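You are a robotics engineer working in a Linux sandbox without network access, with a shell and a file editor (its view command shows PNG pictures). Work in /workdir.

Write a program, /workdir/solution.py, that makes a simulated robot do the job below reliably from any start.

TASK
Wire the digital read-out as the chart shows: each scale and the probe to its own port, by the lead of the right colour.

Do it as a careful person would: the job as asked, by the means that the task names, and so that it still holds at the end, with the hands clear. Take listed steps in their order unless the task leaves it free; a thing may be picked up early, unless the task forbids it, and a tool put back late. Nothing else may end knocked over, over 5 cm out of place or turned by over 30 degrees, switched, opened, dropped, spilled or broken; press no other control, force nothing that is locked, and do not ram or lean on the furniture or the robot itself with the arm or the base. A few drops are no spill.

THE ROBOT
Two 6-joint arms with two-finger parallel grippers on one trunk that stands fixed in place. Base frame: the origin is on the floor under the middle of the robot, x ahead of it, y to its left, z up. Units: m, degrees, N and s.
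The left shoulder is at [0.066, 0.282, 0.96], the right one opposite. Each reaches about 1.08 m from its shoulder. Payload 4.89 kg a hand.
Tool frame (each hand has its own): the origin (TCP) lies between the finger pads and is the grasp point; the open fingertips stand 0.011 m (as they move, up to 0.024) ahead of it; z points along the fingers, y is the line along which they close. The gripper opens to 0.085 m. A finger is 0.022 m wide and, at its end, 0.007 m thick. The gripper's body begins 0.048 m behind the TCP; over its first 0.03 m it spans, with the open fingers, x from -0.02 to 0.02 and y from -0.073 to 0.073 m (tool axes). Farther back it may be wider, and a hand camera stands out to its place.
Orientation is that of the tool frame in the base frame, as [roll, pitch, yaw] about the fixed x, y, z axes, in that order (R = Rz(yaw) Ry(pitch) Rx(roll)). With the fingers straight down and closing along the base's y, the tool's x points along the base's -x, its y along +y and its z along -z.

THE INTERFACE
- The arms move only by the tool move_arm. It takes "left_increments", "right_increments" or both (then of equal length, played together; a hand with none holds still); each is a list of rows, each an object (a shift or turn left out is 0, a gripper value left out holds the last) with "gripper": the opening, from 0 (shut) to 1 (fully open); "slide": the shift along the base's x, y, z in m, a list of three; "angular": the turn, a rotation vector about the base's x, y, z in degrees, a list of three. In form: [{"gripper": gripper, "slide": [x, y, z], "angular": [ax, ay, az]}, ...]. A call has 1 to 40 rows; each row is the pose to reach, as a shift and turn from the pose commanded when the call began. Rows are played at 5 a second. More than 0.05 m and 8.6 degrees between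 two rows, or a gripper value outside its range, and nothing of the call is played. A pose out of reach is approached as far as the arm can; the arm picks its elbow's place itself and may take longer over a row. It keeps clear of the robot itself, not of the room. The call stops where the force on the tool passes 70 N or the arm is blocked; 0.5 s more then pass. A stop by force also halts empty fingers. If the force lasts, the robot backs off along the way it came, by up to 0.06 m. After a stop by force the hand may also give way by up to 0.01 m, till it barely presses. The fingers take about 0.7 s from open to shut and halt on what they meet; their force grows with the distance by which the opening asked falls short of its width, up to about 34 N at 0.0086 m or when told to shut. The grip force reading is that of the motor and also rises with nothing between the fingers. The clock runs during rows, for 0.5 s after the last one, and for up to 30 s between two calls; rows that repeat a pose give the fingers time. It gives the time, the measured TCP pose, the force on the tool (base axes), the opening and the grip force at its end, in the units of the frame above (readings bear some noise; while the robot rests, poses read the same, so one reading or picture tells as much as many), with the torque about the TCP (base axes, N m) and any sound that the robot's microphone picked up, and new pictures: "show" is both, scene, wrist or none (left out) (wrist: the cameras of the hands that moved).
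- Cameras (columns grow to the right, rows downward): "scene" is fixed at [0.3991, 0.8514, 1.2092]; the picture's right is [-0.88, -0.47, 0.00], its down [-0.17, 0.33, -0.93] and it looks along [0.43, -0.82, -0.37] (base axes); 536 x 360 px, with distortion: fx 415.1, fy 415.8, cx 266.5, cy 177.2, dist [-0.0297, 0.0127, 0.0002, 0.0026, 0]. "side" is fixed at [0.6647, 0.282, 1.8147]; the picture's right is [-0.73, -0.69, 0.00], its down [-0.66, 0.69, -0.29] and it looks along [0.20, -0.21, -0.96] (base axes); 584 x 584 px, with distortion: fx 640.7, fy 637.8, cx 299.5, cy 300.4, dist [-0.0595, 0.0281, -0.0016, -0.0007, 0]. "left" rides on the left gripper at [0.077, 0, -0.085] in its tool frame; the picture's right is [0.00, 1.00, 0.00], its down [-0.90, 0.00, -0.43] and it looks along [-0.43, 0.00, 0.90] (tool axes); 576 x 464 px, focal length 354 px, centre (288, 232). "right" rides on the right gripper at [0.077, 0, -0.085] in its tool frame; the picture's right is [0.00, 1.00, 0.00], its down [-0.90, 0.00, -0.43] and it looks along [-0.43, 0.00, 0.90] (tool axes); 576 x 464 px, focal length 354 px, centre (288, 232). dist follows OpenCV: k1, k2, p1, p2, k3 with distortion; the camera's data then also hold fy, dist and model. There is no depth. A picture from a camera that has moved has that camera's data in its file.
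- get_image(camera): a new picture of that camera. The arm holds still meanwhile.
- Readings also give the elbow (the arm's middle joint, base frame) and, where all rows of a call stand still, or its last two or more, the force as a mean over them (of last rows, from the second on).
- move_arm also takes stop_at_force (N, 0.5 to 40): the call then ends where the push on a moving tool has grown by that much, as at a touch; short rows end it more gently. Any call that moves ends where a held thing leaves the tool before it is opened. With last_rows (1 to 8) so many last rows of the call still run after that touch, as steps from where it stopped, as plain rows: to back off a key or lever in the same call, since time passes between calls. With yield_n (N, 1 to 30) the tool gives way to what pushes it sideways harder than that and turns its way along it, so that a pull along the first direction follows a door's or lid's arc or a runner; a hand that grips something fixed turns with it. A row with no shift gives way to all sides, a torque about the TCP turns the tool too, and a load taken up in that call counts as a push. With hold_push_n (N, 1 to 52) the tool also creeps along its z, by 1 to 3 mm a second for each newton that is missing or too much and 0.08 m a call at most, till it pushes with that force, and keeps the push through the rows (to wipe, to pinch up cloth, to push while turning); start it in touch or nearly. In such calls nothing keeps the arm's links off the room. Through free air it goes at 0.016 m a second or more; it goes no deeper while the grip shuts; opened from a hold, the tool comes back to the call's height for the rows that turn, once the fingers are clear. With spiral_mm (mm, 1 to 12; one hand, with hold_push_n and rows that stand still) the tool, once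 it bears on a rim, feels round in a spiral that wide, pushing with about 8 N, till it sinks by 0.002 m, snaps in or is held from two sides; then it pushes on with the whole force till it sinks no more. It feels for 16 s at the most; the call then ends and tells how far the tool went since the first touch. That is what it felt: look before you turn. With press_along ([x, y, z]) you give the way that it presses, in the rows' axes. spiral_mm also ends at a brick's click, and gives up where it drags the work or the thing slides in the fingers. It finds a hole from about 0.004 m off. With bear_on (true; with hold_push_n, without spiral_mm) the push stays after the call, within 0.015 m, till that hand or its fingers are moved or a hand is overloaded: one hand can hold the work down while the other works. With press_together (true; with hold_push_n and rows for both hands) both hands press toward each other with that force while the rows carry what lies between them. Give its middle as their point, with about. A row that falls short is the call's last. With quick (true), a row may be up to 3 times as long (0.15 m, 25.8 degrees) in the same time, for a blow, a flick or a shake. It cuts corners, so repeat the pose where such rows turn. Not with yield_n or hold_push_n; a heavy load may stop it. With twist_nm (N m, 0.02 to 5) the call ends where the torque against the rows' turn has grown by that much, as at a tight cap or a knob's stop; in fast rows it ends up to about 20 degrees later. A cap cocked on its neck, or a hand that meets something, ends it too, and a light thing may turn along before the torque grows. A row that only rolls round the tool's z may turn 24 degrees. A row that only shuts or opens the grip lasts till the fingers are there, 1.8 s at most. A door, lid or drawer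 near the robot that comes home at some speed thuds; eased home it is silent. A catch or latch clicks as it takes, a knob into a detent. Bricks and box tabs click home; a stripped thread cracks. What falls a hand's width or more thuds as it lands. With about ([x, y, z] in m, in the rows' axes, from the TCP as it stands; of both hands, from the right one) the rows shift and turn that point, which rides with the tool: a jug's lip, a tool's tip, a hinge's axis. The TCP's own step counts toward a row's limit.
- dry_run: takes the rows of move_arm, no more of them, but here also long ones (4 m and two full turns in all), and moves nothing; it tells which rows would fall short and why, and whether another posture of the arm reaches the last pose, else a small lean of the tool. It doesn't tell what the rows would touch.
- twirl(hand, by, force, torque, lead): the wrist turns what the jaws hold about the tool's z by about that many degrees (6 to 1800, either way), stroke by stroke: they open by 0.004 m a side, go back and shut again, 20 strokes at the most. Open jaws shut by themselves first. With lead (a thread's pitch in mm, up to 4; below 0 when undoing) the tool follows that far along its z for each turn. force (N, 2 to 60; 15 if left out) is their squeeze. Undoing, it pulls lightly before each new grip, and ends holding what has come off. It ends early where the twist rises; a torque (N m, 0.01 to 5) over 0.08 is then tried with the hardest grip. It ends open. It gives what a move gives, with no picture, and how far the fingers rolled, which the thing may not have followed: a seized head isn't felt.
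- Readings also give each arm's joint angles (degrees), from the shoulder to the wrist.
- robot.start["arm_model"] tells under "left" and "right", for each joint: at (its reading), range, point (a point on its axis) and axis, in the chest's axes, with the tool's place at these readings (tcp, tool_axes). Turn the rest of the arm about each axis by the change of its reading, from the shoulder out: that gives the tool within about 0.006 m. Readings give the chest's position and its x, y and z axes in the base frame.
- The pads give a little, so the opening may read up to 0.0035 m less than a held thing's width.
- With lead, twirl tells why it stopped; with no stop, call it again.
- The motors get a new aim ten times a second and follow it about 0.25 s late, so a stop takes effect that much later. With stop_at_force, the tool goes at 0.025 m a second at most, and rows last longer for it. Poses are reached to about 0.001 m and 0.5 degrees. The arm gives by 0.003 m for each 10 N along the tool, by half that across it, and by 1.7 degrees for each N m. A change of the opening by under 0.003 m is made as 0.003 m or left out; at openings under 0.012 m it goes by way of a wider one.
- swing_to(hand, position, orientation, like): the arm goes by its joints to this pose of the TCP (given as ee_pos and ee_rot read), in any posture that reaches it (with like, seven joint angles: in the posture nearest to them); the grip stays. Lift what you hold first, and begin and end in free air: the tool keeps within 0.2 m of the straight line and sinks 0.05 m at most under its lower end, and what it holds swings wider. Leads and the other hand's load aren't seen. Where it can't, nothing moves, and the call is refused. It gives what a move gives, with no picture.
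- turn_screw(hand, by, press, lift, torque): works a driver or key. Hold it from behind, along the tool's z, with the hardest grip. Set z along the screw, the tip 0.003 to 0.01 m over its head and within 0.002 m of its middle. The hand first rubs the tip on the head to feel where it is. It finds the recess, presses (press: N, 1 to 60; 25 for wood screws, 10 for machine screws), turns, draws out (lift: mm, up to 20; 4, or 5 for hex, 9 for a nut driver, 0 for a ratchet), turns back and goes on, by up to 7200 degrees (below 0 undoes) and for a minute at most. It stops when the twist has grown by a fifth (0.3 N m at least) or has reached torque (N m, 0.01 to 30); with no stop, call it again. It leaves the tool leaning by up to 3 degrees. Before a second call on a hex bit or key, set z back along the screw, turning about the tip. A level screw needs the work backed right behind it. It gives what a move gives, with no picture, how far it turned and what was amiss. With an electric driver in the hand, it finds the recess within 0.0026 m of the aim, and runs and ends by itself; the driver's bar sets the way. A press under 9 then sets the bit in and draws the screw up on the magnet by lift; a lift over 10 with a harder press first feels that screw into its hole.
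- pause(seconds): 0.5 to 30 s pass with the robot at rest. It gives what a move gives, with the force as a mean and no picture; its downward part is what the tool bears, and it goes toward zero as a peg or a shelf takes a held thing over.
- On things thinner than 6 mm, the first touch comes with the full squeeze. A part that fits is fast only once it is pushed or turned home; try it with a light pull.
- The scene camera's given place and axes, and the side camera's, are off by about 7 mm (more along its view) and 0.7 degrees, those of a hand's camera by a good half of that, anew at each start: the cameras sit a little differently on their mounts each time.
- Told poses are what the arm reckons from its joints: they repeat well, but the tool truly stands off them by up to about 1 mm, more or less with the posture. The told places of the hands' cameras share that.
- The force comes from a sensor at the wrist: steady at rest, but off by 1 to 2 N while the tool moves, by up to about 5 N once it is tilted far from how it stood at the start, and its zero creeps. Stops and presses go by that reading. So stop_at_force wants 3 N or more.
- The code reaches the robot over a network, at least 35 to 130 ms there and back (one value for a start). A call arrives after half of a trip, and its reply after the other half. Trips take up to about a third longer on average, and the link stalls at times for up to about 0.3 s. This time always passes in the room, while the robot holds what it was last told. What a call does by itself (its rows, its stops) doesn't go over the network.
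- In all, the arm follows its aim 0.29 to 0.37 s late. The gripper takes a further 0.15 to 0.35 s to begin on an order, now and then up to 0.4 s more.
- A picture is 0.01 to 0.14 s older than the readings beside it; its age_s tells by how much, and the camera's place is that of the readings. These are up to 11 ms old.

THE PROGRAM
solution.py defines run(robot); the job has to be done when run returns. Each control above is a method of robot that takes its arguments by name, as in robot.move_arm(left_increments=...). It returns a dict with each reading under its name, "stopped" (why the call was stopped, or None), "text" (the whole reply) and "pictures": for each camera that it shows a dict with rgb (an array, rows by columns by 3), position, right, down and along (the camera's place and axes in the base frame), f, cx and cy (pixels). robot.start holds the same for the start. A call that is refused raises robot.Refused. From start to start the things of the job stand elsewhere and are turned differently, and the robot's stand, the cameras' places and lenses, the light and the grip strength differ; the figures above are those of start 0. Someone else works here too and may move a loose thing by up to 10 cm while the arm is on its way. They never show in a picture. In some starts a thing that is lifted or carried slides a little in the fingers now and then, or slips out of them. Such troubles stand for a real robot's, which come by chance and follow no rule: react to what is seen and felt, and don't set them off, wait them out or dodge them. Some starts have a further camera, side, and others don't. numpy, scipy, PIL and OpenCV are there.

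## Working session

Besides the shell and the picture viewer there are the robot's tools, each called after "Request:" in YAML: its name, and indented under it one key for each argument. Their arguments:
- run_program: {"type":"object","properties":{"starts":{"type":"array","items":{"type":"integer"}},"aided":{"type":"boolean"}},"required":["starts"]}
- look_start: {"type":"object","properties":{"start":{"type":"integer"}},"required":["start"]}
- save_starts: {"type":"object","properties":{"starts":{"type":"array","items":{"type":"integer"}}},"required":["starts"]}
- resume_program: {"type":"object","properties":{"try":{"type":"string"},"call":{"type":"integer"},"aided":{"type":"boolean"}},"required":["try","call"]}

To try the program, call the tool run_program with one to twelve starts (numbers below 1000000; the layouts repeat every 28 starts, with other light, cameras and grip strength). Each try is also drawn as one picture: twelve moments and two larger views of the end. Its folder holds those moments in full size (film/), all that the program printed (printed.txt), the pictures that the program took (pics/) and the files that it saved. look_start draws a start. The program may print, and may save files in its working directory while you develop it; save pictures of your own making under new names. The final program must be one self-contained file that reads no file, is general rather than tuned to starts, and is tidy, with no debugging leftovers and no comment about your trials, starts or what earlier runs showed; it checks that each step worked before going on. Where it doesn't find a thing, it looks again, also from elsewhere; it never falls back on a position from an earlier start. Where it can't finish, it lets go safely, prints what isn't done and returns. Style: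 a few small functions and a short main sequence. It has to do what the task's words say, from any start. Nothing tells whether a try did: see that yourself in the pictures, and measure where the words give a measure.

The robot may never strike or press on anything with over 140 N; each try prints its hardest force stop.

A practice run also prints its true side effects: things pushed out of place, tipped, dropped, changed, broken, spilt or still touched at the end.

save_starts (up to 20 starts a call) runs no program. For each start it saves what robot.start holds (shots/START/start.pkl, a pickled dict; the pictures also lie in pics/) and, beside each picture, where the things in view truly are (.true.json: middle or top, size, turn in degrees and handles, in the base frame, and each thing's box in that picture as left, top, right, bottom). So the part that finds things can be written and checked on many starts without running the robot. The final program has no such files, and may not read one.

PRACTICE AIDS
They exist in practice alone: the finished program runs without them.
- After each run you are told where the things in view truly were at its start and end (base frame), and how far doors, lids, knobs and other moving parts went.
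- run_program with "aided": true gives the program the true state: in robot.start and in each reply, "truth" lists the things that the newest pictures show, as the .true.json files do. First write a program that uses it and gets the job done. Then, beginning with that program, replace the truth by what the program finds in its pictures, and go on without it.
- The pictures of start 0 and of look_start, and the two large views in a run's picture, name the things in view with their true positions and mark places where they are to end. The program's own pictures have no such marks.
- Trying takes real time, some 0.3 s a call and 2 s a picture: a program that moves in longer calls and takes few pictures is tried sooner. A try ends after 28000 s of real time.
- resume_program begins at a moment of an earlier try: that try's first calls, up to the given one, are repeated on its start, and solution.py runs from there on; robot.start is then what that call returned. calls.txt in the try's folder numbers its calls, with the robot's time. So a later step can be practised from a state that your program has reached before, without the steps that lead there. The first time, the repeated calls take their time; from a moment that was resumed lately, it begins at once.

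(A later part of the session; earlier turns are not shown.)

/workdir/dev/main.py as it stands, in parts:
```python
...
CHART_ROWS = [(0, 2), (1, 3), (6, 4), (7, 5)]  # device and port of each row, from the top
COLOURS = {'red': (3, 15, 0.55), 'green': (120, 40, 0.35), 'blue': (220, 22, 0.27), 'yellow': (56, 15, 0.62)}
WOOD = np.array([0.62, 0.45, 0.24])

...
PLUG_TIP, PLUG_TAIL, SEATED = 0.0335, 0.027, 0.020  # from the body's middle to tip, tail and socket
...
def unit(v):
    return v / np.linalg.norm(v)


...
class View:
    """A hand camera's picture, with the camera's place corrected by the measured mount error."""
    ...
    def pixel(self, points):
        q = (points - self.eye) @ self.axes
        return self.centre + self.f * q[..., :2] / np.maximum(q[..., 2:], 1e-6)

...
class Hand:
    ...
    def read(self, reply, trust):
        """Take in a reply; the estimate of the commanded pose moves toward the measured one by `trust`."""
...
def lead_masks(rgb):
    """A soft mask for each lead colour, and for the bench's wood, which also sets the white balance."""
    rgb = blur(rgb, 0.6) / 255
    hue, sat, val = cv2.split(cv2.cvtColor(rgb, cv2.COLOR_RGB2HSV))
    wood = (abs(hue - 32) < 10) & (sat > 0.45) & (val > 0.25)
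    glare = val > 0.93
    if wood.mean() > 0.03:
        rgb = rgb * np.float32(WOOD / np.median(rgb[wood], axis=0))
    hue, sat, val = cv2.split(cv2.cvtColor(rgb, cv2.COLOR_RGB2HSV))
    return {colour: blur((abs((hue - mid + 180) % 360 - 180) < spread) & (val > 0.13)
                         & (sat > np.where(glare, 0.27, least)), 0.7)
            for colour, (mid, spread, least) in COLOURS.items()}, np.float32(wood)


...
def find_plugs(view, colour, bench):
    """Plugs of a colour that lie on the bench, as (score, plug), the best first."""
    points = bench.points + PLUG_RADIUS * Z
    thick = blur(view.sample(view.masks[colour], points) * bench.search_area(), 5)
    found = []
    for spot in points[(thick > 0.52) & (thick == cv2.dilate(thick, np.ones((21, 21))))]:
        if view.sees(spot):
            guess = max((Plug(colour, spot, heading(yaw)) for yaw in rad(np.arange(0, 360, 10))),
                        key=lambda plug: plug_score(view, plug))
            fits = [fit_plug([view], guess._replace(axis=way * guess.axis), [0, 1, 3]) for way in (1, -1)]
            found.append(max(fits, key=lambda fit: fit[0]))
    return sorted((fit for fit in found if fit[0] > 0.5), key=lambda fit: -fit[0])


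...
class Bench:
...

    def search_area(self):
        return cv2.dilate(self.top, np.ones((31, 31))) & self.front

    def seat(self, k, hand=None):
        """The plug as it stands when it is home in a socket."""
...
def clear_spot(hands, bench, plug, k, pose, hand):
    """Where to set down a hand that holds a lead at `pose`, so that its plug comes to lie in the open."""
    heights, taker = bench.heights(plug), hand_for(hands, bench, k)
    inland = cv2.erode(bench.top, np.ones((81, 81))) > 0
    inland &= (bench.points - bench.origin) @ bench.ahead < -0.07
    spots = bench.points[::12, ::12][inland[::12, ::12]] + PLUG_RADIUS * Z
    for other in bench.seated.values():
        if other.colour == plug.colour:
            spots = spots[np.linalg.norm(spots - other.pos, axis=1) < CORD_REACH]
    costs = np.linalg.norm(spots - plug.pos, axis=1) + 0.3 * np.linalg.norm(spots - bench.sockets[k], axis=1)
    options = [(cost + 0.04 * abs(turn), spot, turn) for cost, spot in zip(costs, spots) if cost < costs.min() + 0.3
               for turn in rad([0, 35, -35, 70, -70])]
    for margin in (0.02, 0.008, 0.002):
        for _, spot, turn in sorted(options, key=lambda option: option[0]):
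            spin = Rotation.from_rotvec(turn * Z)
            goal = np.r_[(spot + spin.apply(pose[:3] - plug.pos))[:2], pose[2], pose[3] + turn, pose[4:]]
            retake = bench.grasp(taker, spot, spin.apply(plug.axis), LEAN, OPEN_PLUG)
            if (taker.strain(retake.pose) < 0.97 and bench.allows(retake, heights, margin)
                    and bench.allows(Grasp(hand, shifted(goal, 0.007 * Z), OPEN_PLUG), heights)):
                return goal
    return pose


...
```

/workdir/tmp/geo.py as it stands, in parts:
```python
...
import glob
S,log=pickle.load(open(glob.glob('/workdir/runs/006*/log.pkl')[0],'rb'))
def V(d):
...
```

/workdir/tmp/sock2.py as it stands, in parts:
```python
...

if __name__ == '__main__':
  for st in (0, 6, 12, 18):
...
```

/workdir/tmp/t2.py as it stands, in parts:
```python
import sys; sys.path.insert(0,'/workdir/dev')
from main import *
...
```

View /workdir/tmp/a.png

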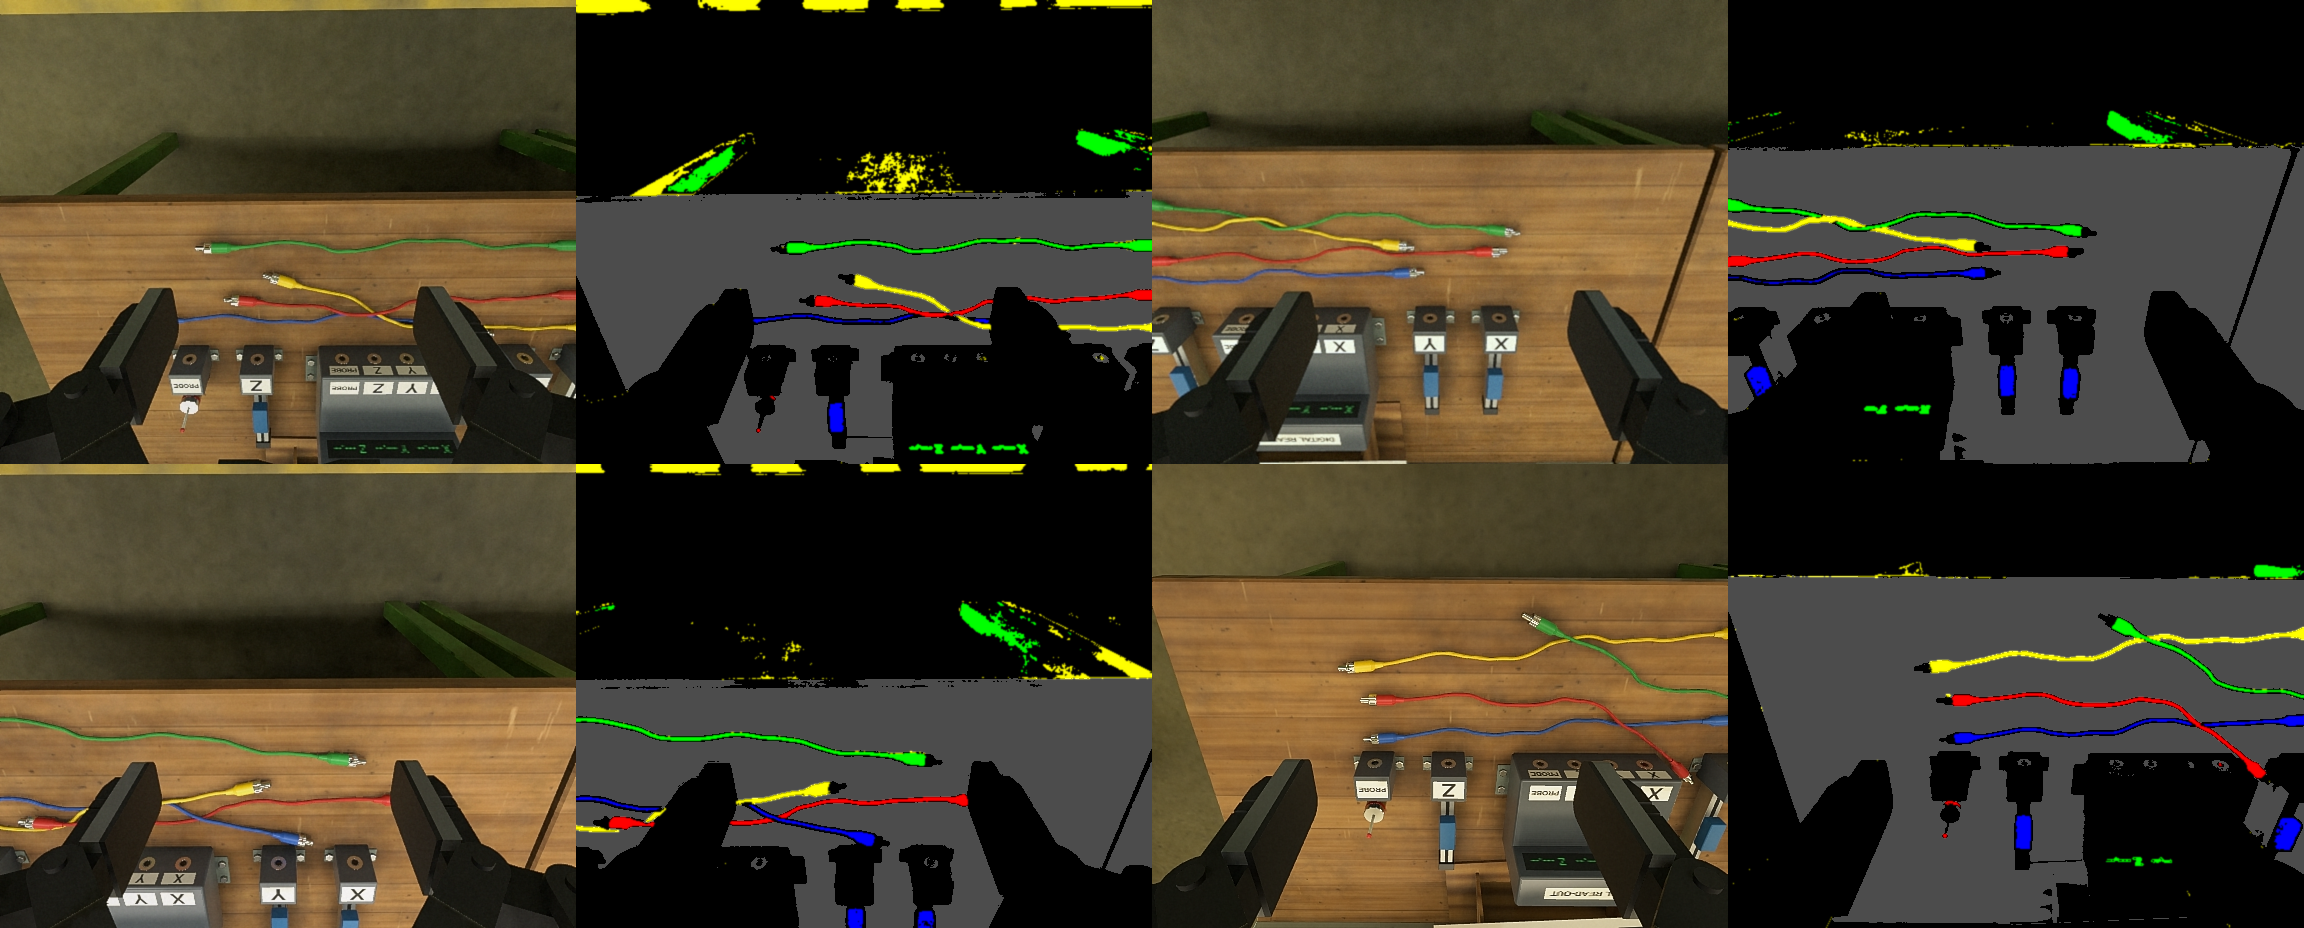

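```bash
cd /workdir && python - <<'EOF'
s=open('dev/main.py').read()
s=s.replace('''COLOURS = {'red': (3, 15, 0.55), 'green': (120, 40, 0.35), 'blue': (220, 22, 0.27), 'yellow': (56, 15, 0.62)}
''','''COLOURS = {'red': (3, 15, 0.55, 0.13), 'green': (120, 40, 0.35, 0.16),  # hue, its spread, least saturation and value
           'blue': (220, 22, 0.27, 0.13), 'yellow': (55, 13, 0.62, 0.27)}
''')
s=s.replace('''< spread) & (val > 0.13)
                         & (sat > np.where(glare, 0.27, least)), 0.7)
            for colour, (mid, spread, least) in''','''< spread) & (val > darkest)
                         & (sat > np.where(glare, 0.27, palest)), 0.7)
            for colour, (mid, spread, palest, darkest) in''')
s=s.replace('''    def search_area(self):
        return cv2.dilate(self.top, np.ones((31, 31))) & self.front

''','')
s=s.replace("bench.search_area()","bench.top")
open('dev/main.py','w').write(s)
EOF
python tmp/t2.py | tail -22
cat > dev/build.py <<'EOF'
import sys
lines=open('/workdir/dev/main.py').read().split('\n')
if 'final' in sys.argv: lines=[l for l in lines if not l.endswith('#DBG')]
open('/workdir/solution.py','w').write('\n'.join(lines))
compile('\n'.join(lines),'solution.py','exec')
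EOF
cat > tmp/show.py <<'EOF'
"""show.py rundir cols scale sel...   sel: labels or call numbers"""
import sys; sys.path.insert(0,'/workdir/dev')
from main import *
import glob
def load(run):
    d=glob.glob('/workdir/runs/'+run)[0]
    log,socks=pickle.load(open(d+'/log.pkl','rb'))
    return log,socks
def view_of(e):
    return View(dict(e['picture'],rgb=cv2.imdecode(e['picture']['rgb'],1)),e['mount'])
def draw(e,crop=None):
    v=view_of(e); im=np.ascontiguousarray(np.uint8(v.rgb)[...,::-1])
    for c,pos,axis in e['plugs']:
        a=unit(np.cross(v.eye-pos,axis))
        for t,r in ((-0.011,0.008),(0.011,0.008),(PLUG_TIP,0.004)):
            for sgn in (1,-1):
                p=v.pixel(pos+t*axis+sgn*r*a)
                if abs(p).max()<2000: cv2.circle(im,tuple(np.int32(p*16)),20,(255,0,255),-1,cv2.LINE_AA,4)
    for p,_ in e['cord']: cv2.circle(im,tuple(np.int32(v.pixel(p))),1,(255,255,0),-1)
    im=np.ascontiguousarray(im[::-1,::-1])
    if crop: im=np.ascontiguousarray(im[crop[0]:crop[1],crop[2]:crop[3]])
    return im
def tile(ims,cols,out='/workdir/tmp/a.png'):
    while len(ims)%cols: ims.append(ims[0]*0)
    cv2.imwrite(out,np.vstack([np.hstack(ims[k:k+cols]) for k in range(0,len(ims),cols)]))
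if __name__=='__main__':
    log,_=load(sys.argv[1]); cols=int(sys.argv[2]); sc=float(sys.argv[3]); sel=sys.argv[4:]
    crop=None; lo,hi=0,10**6
    for s in sel:
        if s.startswith('crop='): crop=list(map(int,s[5:].split(',')))
        if s.startswith('n='): lo,hi=map(int,s[2:].split('-'))
    ims=[]
    for e in log:
        n=e['picture']['n']
        if lo<=n<=hi and (str(n) in sel or e['label'].rstrip('0123456789') in sel or 'all' in sel):
            im=cv2.resize(draw(e,crop),None,fx=sc,fy=sc,interpolation=cv2.INTER_AREA if sc<1 else cv2.INTER_CUBIC)
            cv2.putText(im,'%d %s'%(n,e['label']),(4,16),0,0.55,(255,255,255),2); ims.append(im)
    print(len(ims)); tile(ims,cols)
EOF
python dev/build.py
```

```text
false 6 right green 0.51 [0.5737 0.1047 0.748 ] [531. 124.]
miss 8 right green [0.687, -0.179, 0.748] [384. 268.]
false 18 right yellow 0.58 [0.7275 0.307  0.748 ] [565. 248.]
false 19 left yellow 0.51 [ 0.6832 -0.1213  0.748 ] [127. 221.]
false 19 right green 0.54 [ 0.578  -0.0765  0.748 ] [542.  97.]
232 [[0.6629 0.0004]
 [0.7604 0.0018]
 [0.8347 0.0053]
 [0.8665 0.0108]
 [0.8855 0.0241]] 25.41930317878723
```

Request:
run_program:
  starts: [0]
  aided: true

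```text
start 0: the program ran to its end; ended at 160 s after 86 calls; force stops 0; side effects: none; picture: runs/007_start0/film.png
truly, at the start (base frame, m): red lead middle [0.807, 0.221, 0.744]; red plug middle [0.864, 0.468, 0.748], turned -5.0 degrees; red plug middle [0.655, 0.027, 0.748], turned 127.0 degrees; green lead middle [0.702, -0.028, 0.743]; green plug middle [0.68, 0.23, 0.748], turned 8.0 degrees; green plug middle [0.724, -0.286, 0.748], turned -176.0 degrees; blue lead middle [0.863, 0.135, 0.744]; blue plug middle [0.812, 0.383, 0.748], turned 21.0 degrees; blue plug middle [0.863, -0.123, 0.748], turned -178.0 degrees; yellow lead middle [0.799, 0.049, 0.743]; yellow plug middle [0.757, 0.305, 0.748], turned -171.0 degrees; yellow plug middle [0.842, -0.207, 0.748], turned 10.0 degrees
truly, at the end (base frame, m): red lead middle [0.807, 0.221, 0.744]; red plug middle [0.864, 0.468, 0.748], turned -6.0 degrees; red plug middle [0.655, 0.027, 0.748], turned 127.0 degrees; green lead middle [0.702, -0.028, 0.743]; green plug middle [0.68, 0.23, 0.748], turned 5.0 degrees; green plug middle [0.724, -0.286, 0.748], turned -175.0 degrees; blue lead middle [0.829, -0.017, 0.755]; blue plug middle [0.878, 0.055, 0.774], turned -90.0 degrees; blue plug middle [0.86, -0.23, 0.748], turned 164.0 degrees; yellow lead middle [0.799, 0.049, 0.743]; yellow plug middle [0.757, 0.305, 0.748], turned -171.0 degrees; yellow plug middle [0.841, -0.207, 0.748], turned 9.0 degrees
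left mount [ 0.0005  0.0026 -0.0071  0.0056 -0.0032  0.0046] [2 3 2 2 1 1 0 0] yaw -0.24 893.3 405.0 773.5 | 892.6 294.9 774.1 | 892.0 158.0 774.6 | 892.1 106.0 774.4 | 892.9 54.2 773.9 | 892.3 2.3 774.3 | 892.8 -130.9 774.4 | 881.9 -230.3 781.0
left mount [-0.0004  0.0022 -0.0073  0.0034  0.0006  0.0038] [4 8 5 4 3 3 0 0] yaw -0.14 893.0 405.0 773.9 | 892.7 295.0 774.2 | 892.6 158.0 774.2 | 892.3 106.0 774.4 | 892.2 54.1 774.5 | 891.9 2.2 774.6 | 892.8 -130.9 774.4 | 881.9 -230.3 781.0
right mount [-0.0012 -0.0027 -0.0063 -0.0035 -0.0143  0.0013] [0 0 0 1 2 2 3 2] yaw -0.26 886.2 401.1 776.7 | 892.2 295.1 773.7 | 887.9 157.7 778.0 | 892.8 105.7 773.6 | 893.3 53.6 773.3 | 892.4 1.6 773.8 | 892.4 -135.2 773.7 | 891.7 -245.1 774.0
right mount [-0.0021 -0.0025 -0.0066 -0.0029 -0.011   0.0001] [0 0 2 3 4 5 8 5] yaw 0.08 886.2 401.1 776.7 | 892.2 295.1 773.7 | 891.9 157.1 774.2 | 892.0 105.4 774.1 | 892.4 53.5 773.8 | 892.2 1.5 773.9 | 892.5 -135.4 773.8 | 892.5 -245.4 773.7
chart {'red': [np.float64(257.5)], 'green': [np.float64(233.51157407407408)], 'blue': [np.float64(208.0)], 'yellow': [np.float64(180.48376623376623)]}
survey ['#66', '#67']  r(-229,-49,-147) r(-29,378,84) g(-211,141,95) g(-169,-356,-86) b(-76,295,117) b(-29,-194,-87) y(-134,215,99) y(-52,-277,-80)
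job left b(-76,295,117) -> 4
   refit 0.90 [ 0.1128  0.0837 -0.64  ] pitch -1.4 yaw -0.4 #72
   gripped 15.6 off [ 0.2003  0.3443 -0.0257] [-0.7, 0.3, 0.1] 34.2
   ~ left [ 0.874   0.054   0.7928 -0.0009  0.2613  0.    ] [0.8605 0.0541 0.7936 0.0004 0.2583 0.0017] [-0.7, 0.4, 2.4] stopped in row 20 (left hand): the force on the tool changed by as much as was asked; the commanded pose now l
   push 12 short 6.9 [-0.7, 0.4, 2.4]
   ~ left [0.877  0.0541 0.7936 0.0004 0.2583 0.0017] [0.8657 0.054  0.7929 0.0026 0.2548 0.0034] [-0.2, 0.2, 1.8] stopped in row 16 (left hand): the force on the tool changed by as much as was asked; the commanded pose now l
   push 28 short 1.7 [-0.2, 0.2, 1.8]
Stopped: 45 is not a number from 0.5 to 40
RESULT 0 rounds 1 t 158.5
```

```bash
cd /workdir && python tmp/show.py 007_start0 3 1 all && cut -c1-330 runs/007_start0/printed.txt | tail -6; grep -n "push\|stop_at" -n runs/005_start0/printed.txt | head; head -c 5000 runs/005_start0/printed.txt
```

```text
7
   ~ left [ 0.874   0.054   0.7928 -0.0009  0.2613  0.    ] [0.8605 0.0541 0.7936 0.0004 0.2583 0.0017] [-0.7, 0.4, 2.4] stopped in row 20 (left hand): the force on the tool changed by as much as was asked; the commanded pose now l
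   push 12 short 6.9 [-0.7, 0.4, 2.4]
   ~ left [0.877  0.0541 0.7936 0.0004 0.2583 0.0017] [0.8657 0.054  0.7929 0.0026 0.2548 0.0034] [-0.2, 0.2, 1.8] stopped in row 16 (left hand): the force on the tool changed by as much as was asked; the commanded pose now l
   push 28 short 1.7 [-0.2, 0.2, 1.8]
Stopped: 45 is not a number from 0.5 to 40
RESULT 0 rounds 1 t 158.5
[-0.0005  0.0025 -0.0072  0.0049  0.0011  0.0029] 
 [[ 0.8924  0.4051  0.7742  0.0132]
 [ 0.8926  0.2952  0.774   0.0069]
 [ 0.8927  0.1581  0.7741 -0.0036]
 [ 0.8927  0.106   0.7741 -0.0032]
 [ 0.8928  0.054   0.7742 -0.0059]
 [ 0.8926  0.0021  0.7744 -0.0167]
 [ 0.8876 -0.1319  0.7768 -0.0128]]
{'stopped': None, 'text': 'left hand would fall short: row 1 (row 1: joint 3 at its end (1 is at the shoulder); short by 0.044 m and 7.0 degrees; no clear posture reaches the last pose from here; it does with the tool turned by [-21.0, -21.0, 0.0] degrees about the base axes)', 'left hand would fall short': 'row 1 (row 1: joint 3 at its end (1 is at the shoulder); short by 0.044 m and 7.0 degrees; no clear posture reaches the last pose from here; it does with the tool turned by [-21.0, -21.0, 0.0] degrees about the base axes)', 'truth': [{'name': 'red lead', 'centre': [0.807, 0.221, 0.744], 'corners': [[0.861, 0.433, 0.748], [0.684, 0.046, 0.748], [0.684, 0.046, 0.748], [0.861, 0.433, 0.748]], 'top_z': 0.748}, {'name': 'red plug', 'centre': [0.864, 0.468, 0.748], 'size': [0.016, 0.016, 0.052], 'yaw': -5.0, 'tilt': 90, 'foot_top_z': [0.739, 0.757]}, {'name': 'red plug', 'centre': [0.655, 0.027, 0.748], 'size': [0.016, 0.016, 0.052], 'yaw': 127.0, 'tilt': 89, 'foot_top_z': [0.738, 0.758]}, {'name': 'green lead', 'centre': [0.702, -0.028, 0.743], 'corners': [[0.683, 0.195, 0.748], [0.683, 0.195, 0.748], [0.721, -0.251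, 0.748], [0.721, -0.251, 0.748]], 'top_z': 0.748}, {'name': 'green plug', 'centre': [0.68, 0.23, 0.748], 'size': [0.016, 0.016, 0.052], 'yaw': 8.0, 'tilt': 90, 'foot_top_z': [0.74, 0.756]}, {'name': 'green plug', 'centre': [0.724, -0.286, 0.748], 'size': [0.016, 0.016, 0.052], 'yaw': -176.0, 'tilt': 90, 'foot_top_z': [0.74, 0.756]}, {'name': 'blue lead', 'centre': [0.863, 0.135, 0.744], 'corners': [[0.828, 0.352, 0.749], [0.828, 0.352, 0.749], [0.862, -0.088, 0.748], [0.862, -0.088, 0.748]], 'top_z': 0.749}, {'name': 'blue plug', 'centre': [0.812, 0.383, 0.748], 'size': [0.016, 0.016, 0.052], 'yaw': 21.0, 'tilt': 88, 'foot_top_z': [0.738, 0.759]}, {'name': 'blue plug', 'centre': [0.863, -0.123, 0.748], 'size': [0.016, 0.016, 0.052], 'yaw': -178.0, 'tilt': 90, 'foot_top_z': [0.739, 0.757]}, {'name': 'yellow lead', 'centre': [0.799, 0.049, 0.743], 'corners': [[0.763, 0.27, 0.748], [0.763, 0.27, 0.748], [0.836, -0.172, 0.748], [0.836, -0.172, 0.748]], 'top_z': 0.748}, {'name': 'yellow plug', 'centre': [0.757, 0.305, 0.748], 'size': [0.016, 0.016, 0.052], 'yaw': -171.0, 'tilt': 90, 'foot_top_z': [0.74, 0.756]}, {'name': 'yellow plug', 'centre': [0.842, -0.207, 0.748], 'size': [0.016, 0.016, 0.052], 'yaw': 10.0, 'tilt': 90, 'foot_top_z': [0.74, 0.756]}, {'name': 'wiring chart', 'centre': [1.215, 0.088, 0.888], 'size': [0.42, 0.175, 0.297], 'yaw': -90.0, 'tilt': 0, 'foot_top_z': [0.74, 1.037]}], 'pictures': {}}
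{'stopped': None, 'text': 'every row is in reach', 'every row is in reach': '', 'truth': [{'name': 'red lead', 'centre': [0.807, 0.221, 0.744], 'corners': [[0.861, 0.433, 0.748], [0.684, 0.046, 0.748], [0.684, 0.046, 0.748], [0.861, 0.433, 0.748]], 'top_z': 0.748}, {'name': 'red plug', 'centre': [0.864, 0.468, 0.748], 'size': [0.016, 0.016, 0.052], 'yaw': -5.0, 'tilt': 90, 'foot_top_z': [0.739, 0.757]}, {'name': 'red plug', 'centre': [0.655, 0.027, 0.748], 'size': [0.016, 0.016, 0.052], 'yaw': 127.0, 'tilt': 89, 'foot_top_z': [0.738, 0.758]}, {'name': 'green lead', 'centre': [0.702, -0.028, 0.743], 'corners': [[0.683, 0.195, 0.748], [0.683, 0.195, 0.748], [0.721, -0.251, 0.748], [0.721, -0.251, 0.748]], 'top_z': 0.748}, {'name': 'green plug', 'centre': [0.68, 0.23, 0.748], 'size': [0.016, 0.016, 0.052], 'yaw': 8.0, 'tilt': 90, 'foot_top_z': [0.74, 0.756]}, {'name': 'green plug', 'centre': [0.724, -0.286, 0.748], 'size': [0.016, 0.016, 0.052], 'yaw': -176.0, 'tilt': 90, 'foot_top_z': [0.74, 0.756]}, {'name': 'blue lead', 'centre': [0.863, 0.135, 0.744], 'corners': [[0.828, 0.352, 0.749], [0.828, 0.352, 0.749], [0.862, -0.088, 0.748], [0.862, -0.088, 0.748]], 'top_z': 0.749}, {'name': 'blue plug', 'centre': [0.812, 0.383, 0.748], 'size': [0.016, 0.016, 0.052], 'yaw': 21.0, 'tilt': 88, 'foot_top_z': [0.738, 0.759]}, {'name': 'blue plug', 'centre': [0.863, -0.123, 0.748], 'size': [0.016, 0.016, 0.052], 'yaw': -178.0, 'tilt': 90, 'foot_top_z': [0.739, 0.757]}, {'name': 'yellow lead', 'centre': [0.799, 0.049, 0.743], 'corners': [[0.763, 0.27, 0.748], [0.763, 0.27, 0.748], [0.836, -0.172, 0.748], [0.836, -0.172, 0.748]], 'top_z': 0.748}, {'name': 'yellow plug', 'centre': [0.757, 0.305, 0.748], 'size': [0.016, 0.016, 0.052], 'yaw': -171.0, 'tilt': 90, 'foot_top_z': [0.74, 0.756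]}, {'name': 'yellow plug', 'centre': [0.842, -0.207, 0.748], 'size': [0.016, 0.016, 0.052], 'yaw': 10.0, 'tilt': 90, 'foot_top_z': [0.74, 0.756]}, {'name': 'wiring chart', 'centre': [1.215, 0.088, 0.888], 'size': [0.42, 0.175, 0.297], 'yaw': -90.0, 'tilt': 0, 'foot_top_z': [0.74, 1.037]}], 'pictures': {}}
above [0.7203 0.4001 0.7691] [-1
```

View /workdir/tmp/a.png

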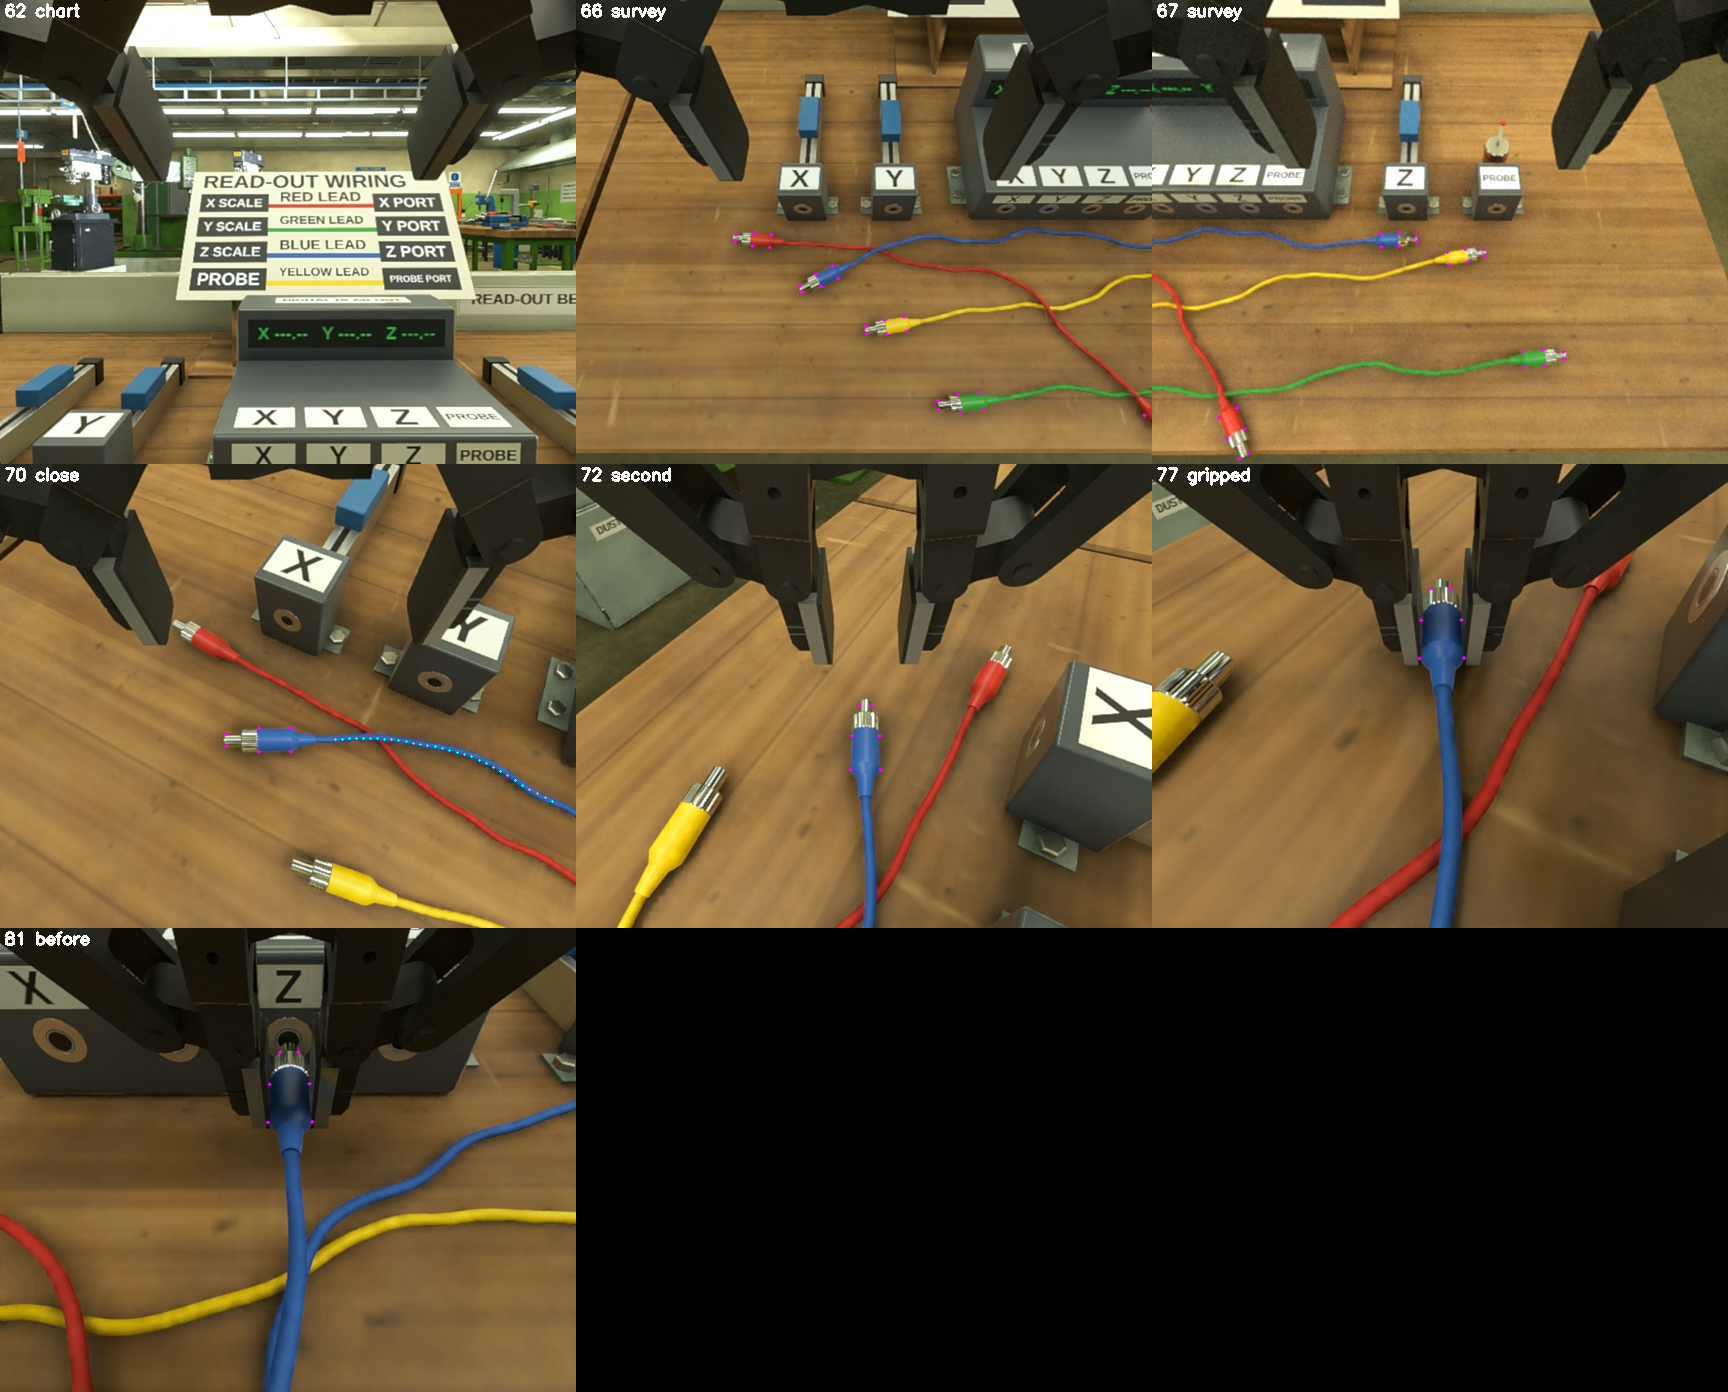

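```bash
cd /workdir && cut -c1-200 runs/005_start0/printed.txt | tail -n +11 | head -70
```

```text
above [0.7203 0.4001 0.7691] [-179.9    0.   180. ] [0.4 0.1 0.4] 0.0258 0.1 None
touch [0.7207 0.4    0.7638] [-180.    0.  180.] [0.4 0.1 0.5] 0.0262 0.0 stopped in row 9 (left hand): the force on the tool changed by as much as was asked; the commanded pose now lies on the row's 
touch [0.7207 0.4001 0.7638] [-179.9    0.1  180. ] [ 0.4 -0.1  0.4] 0.0258 0.1 None
down [0.6813 0.2222 0.7651] [179.9   0.2 -81.8] [ 0.8  0.3 -0.1] 0.03 0.1 None
shut [0.6812 0.2222 0.7651] [179.9   0.3 -81.8] [0.3 0.3 0.1] 0.0156 33.8 None
tip in tool [-0.0338 -0.      0.0173]
lift [0.681  0.2219 0.8154] [179.9   0.3 -81.8] [ 0.4  0.1 -1.2] 0.0156 33.7 None
near [0.829  0.2955 0.8209] [-180.    -0.2  179.7] [ 0.   0.  -0.5] 0.016 33.2 None
pre [0.8492 0.2942 0.7922] [-180.    -0.3  179.7] [ 0.2 -0.1  0.3] 0.016 34.0 None
8 [0.8565 0.296  0.7903] [-180.    -0.3  179.7] [ 0.3  0.5 -0.2] 0.016 33.4 None
depth -1.2 [0.8576 0.2963 0.7904] [-180.    -0.3  179.7] [ 0.1  0.4 -0.2] 0.016 34.7 None
depth -0.0 [0.8588 0.2958 0.7913] [-180.    -0.4  179.7] [ 0.2  0.4 -0.2] 0.016 33.8 None
depth 1.2 [0.86   0.2961 0.7913] [-180.    -0.4  179.7] [ 0.2 -0.2 -0.3] 0.016 33.5 None
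depth 1.6 [0.8604 0.2953 0.7914] [-179.9   -0.3  179.6] [-1.  -1.5  0.6] 0.016 33.7 None
depth 2.1 [0.8609 0.2954 0.7913] [-179.9   -0.3  179.6] [-2.1 -1.5  2.1] 0.016 33.7 None
depth 3.2 [0.862  0.2954 0.7912] [-179.9   -0.3  179.6] [-2.4 -1.7  2.2] 0.016 33.4 None
depth 3.9 [0.8627 0.2953 0.7914] [-179.9   -0.4  179.6] [-3.9 -1.9  1.7] 0.016 33.8 None
depth 4.6 [0.8634 0.2954 0.7912] [-179.9   -0.4  179.6] [-5.6 -2.9  2.1] 0.016 33.9 None
depth 6.6 [0.8654 0.2953 0.7913] [-179.9   -0.3  179.7] [-3.2 -0.6  1.6] 0.016 33.6 None
depth 6.6 [0.8654 0.2954 0.7914] [-179.9   -0.4  179.6] [-3.9 -1.2  1. ] 0.016 34.2 None
depth 7.0 [0.8658 0.2954 0.7915] [180.   -0.4 179.7] [-6.8 -0.5  3. ] 0.016 33.5 None
depth 7.4 [0.8662 0.2954 0.7915] [180.   -0.5 179.7] [-8.3 -0.4  3.9] 0.016 33.3 None
depth 8.3 [0.8671 0.2955 0.7914] [-179.9   -0.6  179.6] [-10.4  -1.    4.2] 0.016 33.7 None
depth 8.5 [0.8673 0.2955 0.7914] [-179.9   -0.6  179.6] [-11.1  -1.2   4.2] 0.016 33.6 None
depth 8.9 [0.8677 0.2951 0.7914] [180.   -0.8 179.7] [-14.3   0.    4.6] 0.0156 33.6 None
depth 9.2 [0.868  0.2951 0.7915] [180.   -0.8 179.7] [-15.6   0.1   4.4] 0.0156 33.8 None
depth 11.9 [0.8707 0.2954 0.7914] [-179.9   -0.6  179.6] [-10.5  -1.3   3.7] 0.0156 33.1 None
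depth 13.2 [0.872  0.2955 0.7914] [-179.9   -0.6  179.6] [-10.5  -1.3   3.9] 0.0156 33.8 None
depth 13.3 [0.8721 0.2955 0.7914] [-179.9   -0.6  179.7] [-11.7  -1.5   4.1] 0.0156 33.5 None
depth 13.3 [0.8721 0.2954 0.7914] [-179.9   -0.7  179.8] [-17.1  -0.3   5. ] 0.0156 33.7 None
depth 13.4 [0.8722 0.2954 0.7914] [180.   -0.8 179.7] [-20.1  -0.9   5.5] 0.016 34.1 None
depth 13.6 [0.8724 0.2953 0.7912] [180.   -1.1 179.8] [-24.    0.    5.8] 0.016 34.1 None
depth 13.7 [0.8725 0.2951 0.7912] [-180.    -1.3  179.8] [-25.6  -0.9   4.6] 0.016 34.2 None
depth 13.8 [0.8726 0.2951 0.7911] [-180.    -1.4  179.8] [-26.2  -0.8   5.3] 0.016 33.6 None
open [0.8726 0.2951 0.7911] [-180.    -1.3  179.8] [ 0.3 -0.1  0.4] 0.0304 0.0 None
down [0.7591 0.292  0.7675] [-180.    14.9  -81. ] [-0.3  0.4  0.4] 0.0304 0.1 None
shut [0.7591 0.2921 0.7675] [-180.    14.9  -81. ] [-0.4  0.1  0.4] 0.016 33.9 None
tip in tool [-0.0327  0.0001  0.0289]
lift [0.7592 0.2919 0.8169] [-180.   15.  -81.] [-0.5  0.4 -0.9] 0.016 34.0 None
near [0.8237 0.4051 0.824 ] [ 180.    15.3 -179.9] [ 0.7 -0.4  0. ] 0.016 33.9 None
pre [0.843  0.4052 0.7939] [-180.    15.1 -179.9] [0.9 0.  0. ] 0.016 33.7 None
8 [0.8514 0.4051 0.7935] [-180.    15.1 -179.9] [ 0.6 -0.3 -0.1] 0.016 33.5 None
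depth -0.7 [0.8526 0.4048 0.7932] [-180.    15.1 -179.9] [ 0.6 -0.3 -0.1] 0.016 34.0 None
depth 0.2 [0.8535 0.4054 0.7932] [-180.    15.1 -179.9] [ 0.5 -0.7 -0.3] 0.016 34.2 None
depth 1.2 [0.8545 0.4051 0.7934] [-180.    15.1 -179.9] [ 0.7  0.  -0.2] 0.016 33.5 None
depth 2.0 [0.8553 0.4058 0.793 ] [-180.    15.1 -179.9] [ 0.4 -0.2 -0.1] 0.016 34.2 None
depth 3.0 [0.8563 0.4053 0.7931] [-179.9   15.1 -179.9] [-0.7 -0.9  0.2] 0.016 34.0 None
depth 3.7 [0.857  0.4053 0.7934] [-179.9   15.  -180. ] [-1.5 -2.3  0.1] 0.016 33.8 None
depth 4.3 [0.8576 0.4049 0.7933] [-180.    15.  -179.8] [-2.6 -0.2  0.3] 0.016 34.1 None
depth 5.9 [0.8592 0.4051 0.7934] [-179.9   15.  -179.9] [-1.4 -0.5  0.4] 0.016 33.9 None
depth 6.0 [0.8593 0.4052 0.7935] [-179.9   15.  -179.9] [-2.7 -0.9  0.6] 0.016 33.6 None
depth 7.4 [0.8607 0.4052 0.7933] [-179.9   14.8 -179.9] [-3.7 -0.3  1.1] 0.016 33.2 None
depth 7.4 [0.8607 0.4051 0.7933] [-179.9   14.8 -179.9] [-3.7 -0.1  1.3] 0.016 33.0 None
depth 8.5 [0.8618 0.4051 0.7934] [-179.9   14.7 -179.9] [-5.6 -0.3  1.6] 0.016 33.6 None
depth 9.1 [0.8624 0.4051 0.7932] [-179.9   14.7 -180. ] [-7.1 -0.4  1.4] 0.016 33.5 None
depth 9.7 [0.863  0.4051 0.7933] [-179.9   14.6 -180. ] [-8.7 -1.2  1.4] 0.016 34.0 None
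depth 11.0 [0.8643 0.4053 0.7933] [-179.9   14.6 -179.9] [-8.4  0.2  1.4] 0.016 33.5 None
depth 11.4 [0.8647 0.4055 0.7933] [-179.9   14.6 -180. ] [-8.7 -1.3  1.4] 0.016 33.8 None
depth 12.4 [0.8657 0.405  0.7933] [-179.9   14.6 -179.9] [-8.8  0.5  1.2] 0.016 33.9 None
depth 13.3 [0.8666 0.4052 0.7933] [-179.9   14.6 -179.9] [-9.1  0.9  1.3] 0.016 33.8 None
depth 13.6 [0.8669 0.4053 0.7933] [-179.9   14.6 -180. ] [-8.9 -0.7  1.3] 0.016 33.4 None
depth 13.7 [0.867  0.4052 0.7933] [-179.9   14.3 -179.9] [-14.2   0.    2.4] 0.016 34.0 None
depth 13.8 [0.8671 0.4052 0.7934] [-179.9   14.1  180. ] [-17.7  -0.5   2.7] 0.016 33.2 None
depth 13.8 [0.8671 0.4052 0.7934] [ 180.    14.  -179.9] [-19.2   1.4   2.8] 0.016 34.0 None
depth 14.3 [0.8676 0.4052 0.7934] [-180.    13.9 -180. ] [-22.6   0.3   3.2] 0.016 34.0 None
depth 14.4 [0.8677 0.4052 0.7935] [ 180.    13.6 -179.9] [-26.5   1.3   3.9] 0.016 34.1 None
open [0.8678 0.4052 0.7935] [ 180.    13.6 -179.9] [0.4 0.2 0.3] 0.0296 0.0 None
```

```bash
cd /workdir && sed -n 76,86p runs/007_start0/calls.txt; cat > solution.py <<'EOF'
import numpy as np
def run(robot):
    def step(d, n=1, **k):
        r = robot.move_arm(left_increments=[{'slide': [d*(i+1)/n, 0, 0]} for i in range(n)], **k)
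        print('%.1f' % (1000*(r['left_ee_pos'][0]-0.8674)), r['left_ee_rot'], r['left_force'], (r['stopped'] or '')[:400])
        return r
    step(0.008, 4)
    for i in range(24):
        r = step(0.0012)
        if r['left_force'][0] < -38: break
    r = robot.get_image(camera='left')
    print([t['centre'] for t in r['truth'] if t['name']=='blue plug'])
    for i in range(14):
        r = step(-0.0012)
    r = robot.get_image(camera='left')
    print([t['centre'] for t in r['truth'] if t['name']=='blue plug'])
EOF
```

```text
76 124.1 s move_arm
77 124.2 s get_image
78 128.5 s move_arm
79 142.2 s move_arm
80 145.8 s move_arm
81 145.9 s get_image
82 150.6 s move_arm
83 154.4 s move_arm
84 158.5 s move_arm
85 159.7 s move_arm
```

Request:
resume_program:
  try: "007_start0"
  call: 81
  aided: true

```text
start 0: the program ran to its end; ended at 182 s after 38 calls; force stops 0; side effects: dro blue lead a is still touched; picture: runs/008_start0/film.png
truly, at the start (base frame, m): red lead middle [0.807, 0.221, 0.744]; red plug middle [0.864, 0.468, 0.748], turned -5.0 degrees; red plug middle [0.655, 0.027, 0.748], turned 127.0 degrees; green lead middle [0.702, -0.028, 0.743]; green plug middle [0.68, 0.23, 0.748], turned 8.0 degrees; green plug middle [0.724, -0.286, 0.748], turned -176.0 degrees; blue lead middle [0.863, 0.135, 0.744]; blue plug middle [0.812, 0.383, 0.748], turned 21.0 degrees; blue plug middle [0.863, -0.123, 0.748], turned -178.0 degrees; yellow lead middle [0.799, 0.049, 0.743]; yellow plug middle [0.757, 0.305, 0.748], turned -171.0 degrees; yellow plug middle [0.842, -0.207, 0.748], turned 10.0 degrees
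truly, at the end (base frame, m): red lead middle [0.807, 0.221, 0.744]; red plug middle [0.864, 0.468, 0.748], turned -6.0 degrees; red plug middle [0.655, 0.027, 0.748], turned 127.0 degrees; green lead middle [0.702, -0.028, 0.743]; green plug middle [0.68, 0.23, 0.748], turned 5.0 degrees; green plug middle [0.724, -0.286, 0.748], turned -175.0 degrees; blue lead middle [0.83, -0.018, 0.755]; blue plug middle [0.88, 0.054, 0.773], turned -83.0 degrees; blue plug middle [0.86, -0.229, 0.748], turned 164.0 degrees; yellow lead middle [0.799, 0.049, 0.743]; yellow plug middle [0.757, 0.305, 0.748], turned -171.0 degrees; yellow plug middle [0.841, -0.207, 0.748], turned 9.0 degrees; wiring chart middle [1.215, 0.088, 0.888], turned -90.0 degrees
-14.2 [180.0, 14.9, 179.9] [0.2, -0.1, 0.3] 
-12.9 [180.0, 15.0, 179.9] [-1.0, 0.6, 1.7] 
-12.3 [180.0, 15.0, -180.0] [-3.1, 1.6, 2.5] 
-11.9 [179.9, 14.9, -180.0] [-4.0, 2.1, 2.4] 
-11.0 [180.0, 14.8, 179.9] [-6.0, 1.8, 2.9] 
-10.5 [180.0, 14.8, 179.9] [-7.6, 2.0, 3.0] 
-8.3 [179.9, 14.9, -180.0] [-6.4, 2.5, 3.2] 
-8.1 [179.9, 14.8, 179.9] [-7.7, 1.7, 3.6] 
-7.5 [179.9, 14.7, 180.0] [-10.2, 3.1, 4.2] 
-6.8 [179.9, 14.6, 180.0] [-13.2, 3.1, 4.8] 
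-6.6 [179.9, 14.5, 180.0] [-14.7, 2.9, 4.8] 
-5.9 [179.8, 14.4, 180.0] [-18.2, 4.7, 5.2] 
-5.4 [179.8, 14.3, -180.0] [-21.1, 4.3, 5.9] 
-5.4 [179.8, 14.2, 180.0] [-22.3, 4.3, 6.1] 
-1.8 [179.8, 14.5, 180.0] [-15.5, 4.1, 3.6] 
-1.8 [179.8, 14.5, 180.0] [-20.1, 5.0, 4.9] 
-1.7 [179.8, 14.3, 179.9] [-22.9, 4.5, 5.0] 
-1.5 [179.7, 14.1, -180.0] [-27.2, 5.9, 5.2] 
-1.2 [179.7, 13.9, 179.9] [-28.5, 5.5, 4.7] 
-0.7 [179.7, 13.6, 179.9] [-31.7, 7.3, 4.4] 
-0.6 [179.7, 13.4, 179.8] [-35.3, 6.8, 5.9] 
-0.1 [179.6, 13.0, 179.8] [-38.3, 8.1, 6.5] 
[[0.88, 0.054, 0.774], [0.86, -0.229, 0.748]]
-0.1 [179.6, 13.1, 179.9] [-31.9, 7.5, 5.9] 
-0.2 [179.7, 13.3, 179.9] [-27.7, 5.8, 5.1] 
-0.2 [179.7, 13.3, 179.9] [-24.3, 6.2, 3.1] 
-0.3 [179.8, 13.5, 179.9] [-19.8, 4.2, 1.9] 
-0.4 [179.8, 13.6, 179.9] [-17.1, 4.5, 1.9] 
-0.5 [179.9, 13.9, 179.9] [-13.1, 3.1, 0.4] 
-0.5 [179.9, 14.0, 179.9] [-10.4, 3.6, 0.0] 
-0.7 [179.9, 14.2, 179.9] [-6.3, 2.3, -0.8] 
-0.8 [179.9, 14.4, 179.9] [-3.5, 2.6, -0.8] 
-0.9 [180.0, 14.6, 179.9] [0.9, 0.7, -2.4] 
-0.9 [180.0, 14.7, 179.9] [3.4, 0.8, -3.0] 
-1.0 [-179.9, 14.9, 179.9] [7.7, -0.4, -4.2] 
-1.1 [-179.9, 15.1, 179.9] [9.8, 0.0, -4.4] 
-1.0 [-179.9, 15.3, 179.8] [13.9, -1.3, -5.2] 
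[[0.88, 0.054, 0.773], [0.86, -0.229, 0.748]]
```

```bash
cd /workdir && cat > solution.py <<'EOF'
import numpy as np
def run(robot):
    def step(d, n=1, **k):
        r = robot.move_arm(left_increments=[{'slide': (np.array(d)*(i+1)/n).tolist()} for i in range(n)], **k)
        print((1000*(np.array(r['left_ee_pos'])-[0.8674,0.054,0.7928])).round(1), r['left_ee_rot'], r['left_force'], r['left_ft_torque'], (r['stopped'] or '')[:400], [k for k in r if 'sound' in k])
        return r
    r=step([0.008,0,0], 4)
    for i in range(24):
        f=np.array(r['left_force'])
        r = step([0.0012, f[1]*0.00012, f[2]*0.0002])
        if r['left_force'][0] < -38: break
    r = robot.get_image(camera='left')
    print([t['centre'] for t in r['truth'] if t['name']=='blue plug'])
    for i in range(22):
        f=np.array(r['left_force'])
        r = step([-0.0016, f[1]*0.00012, f[2]*0.0002])
    r = robot.get_image(camera='left')
    print([t['centre'] for t in r['truth'] if t['name']=='blue plug'])
EOF
```

```text
(no output)
```

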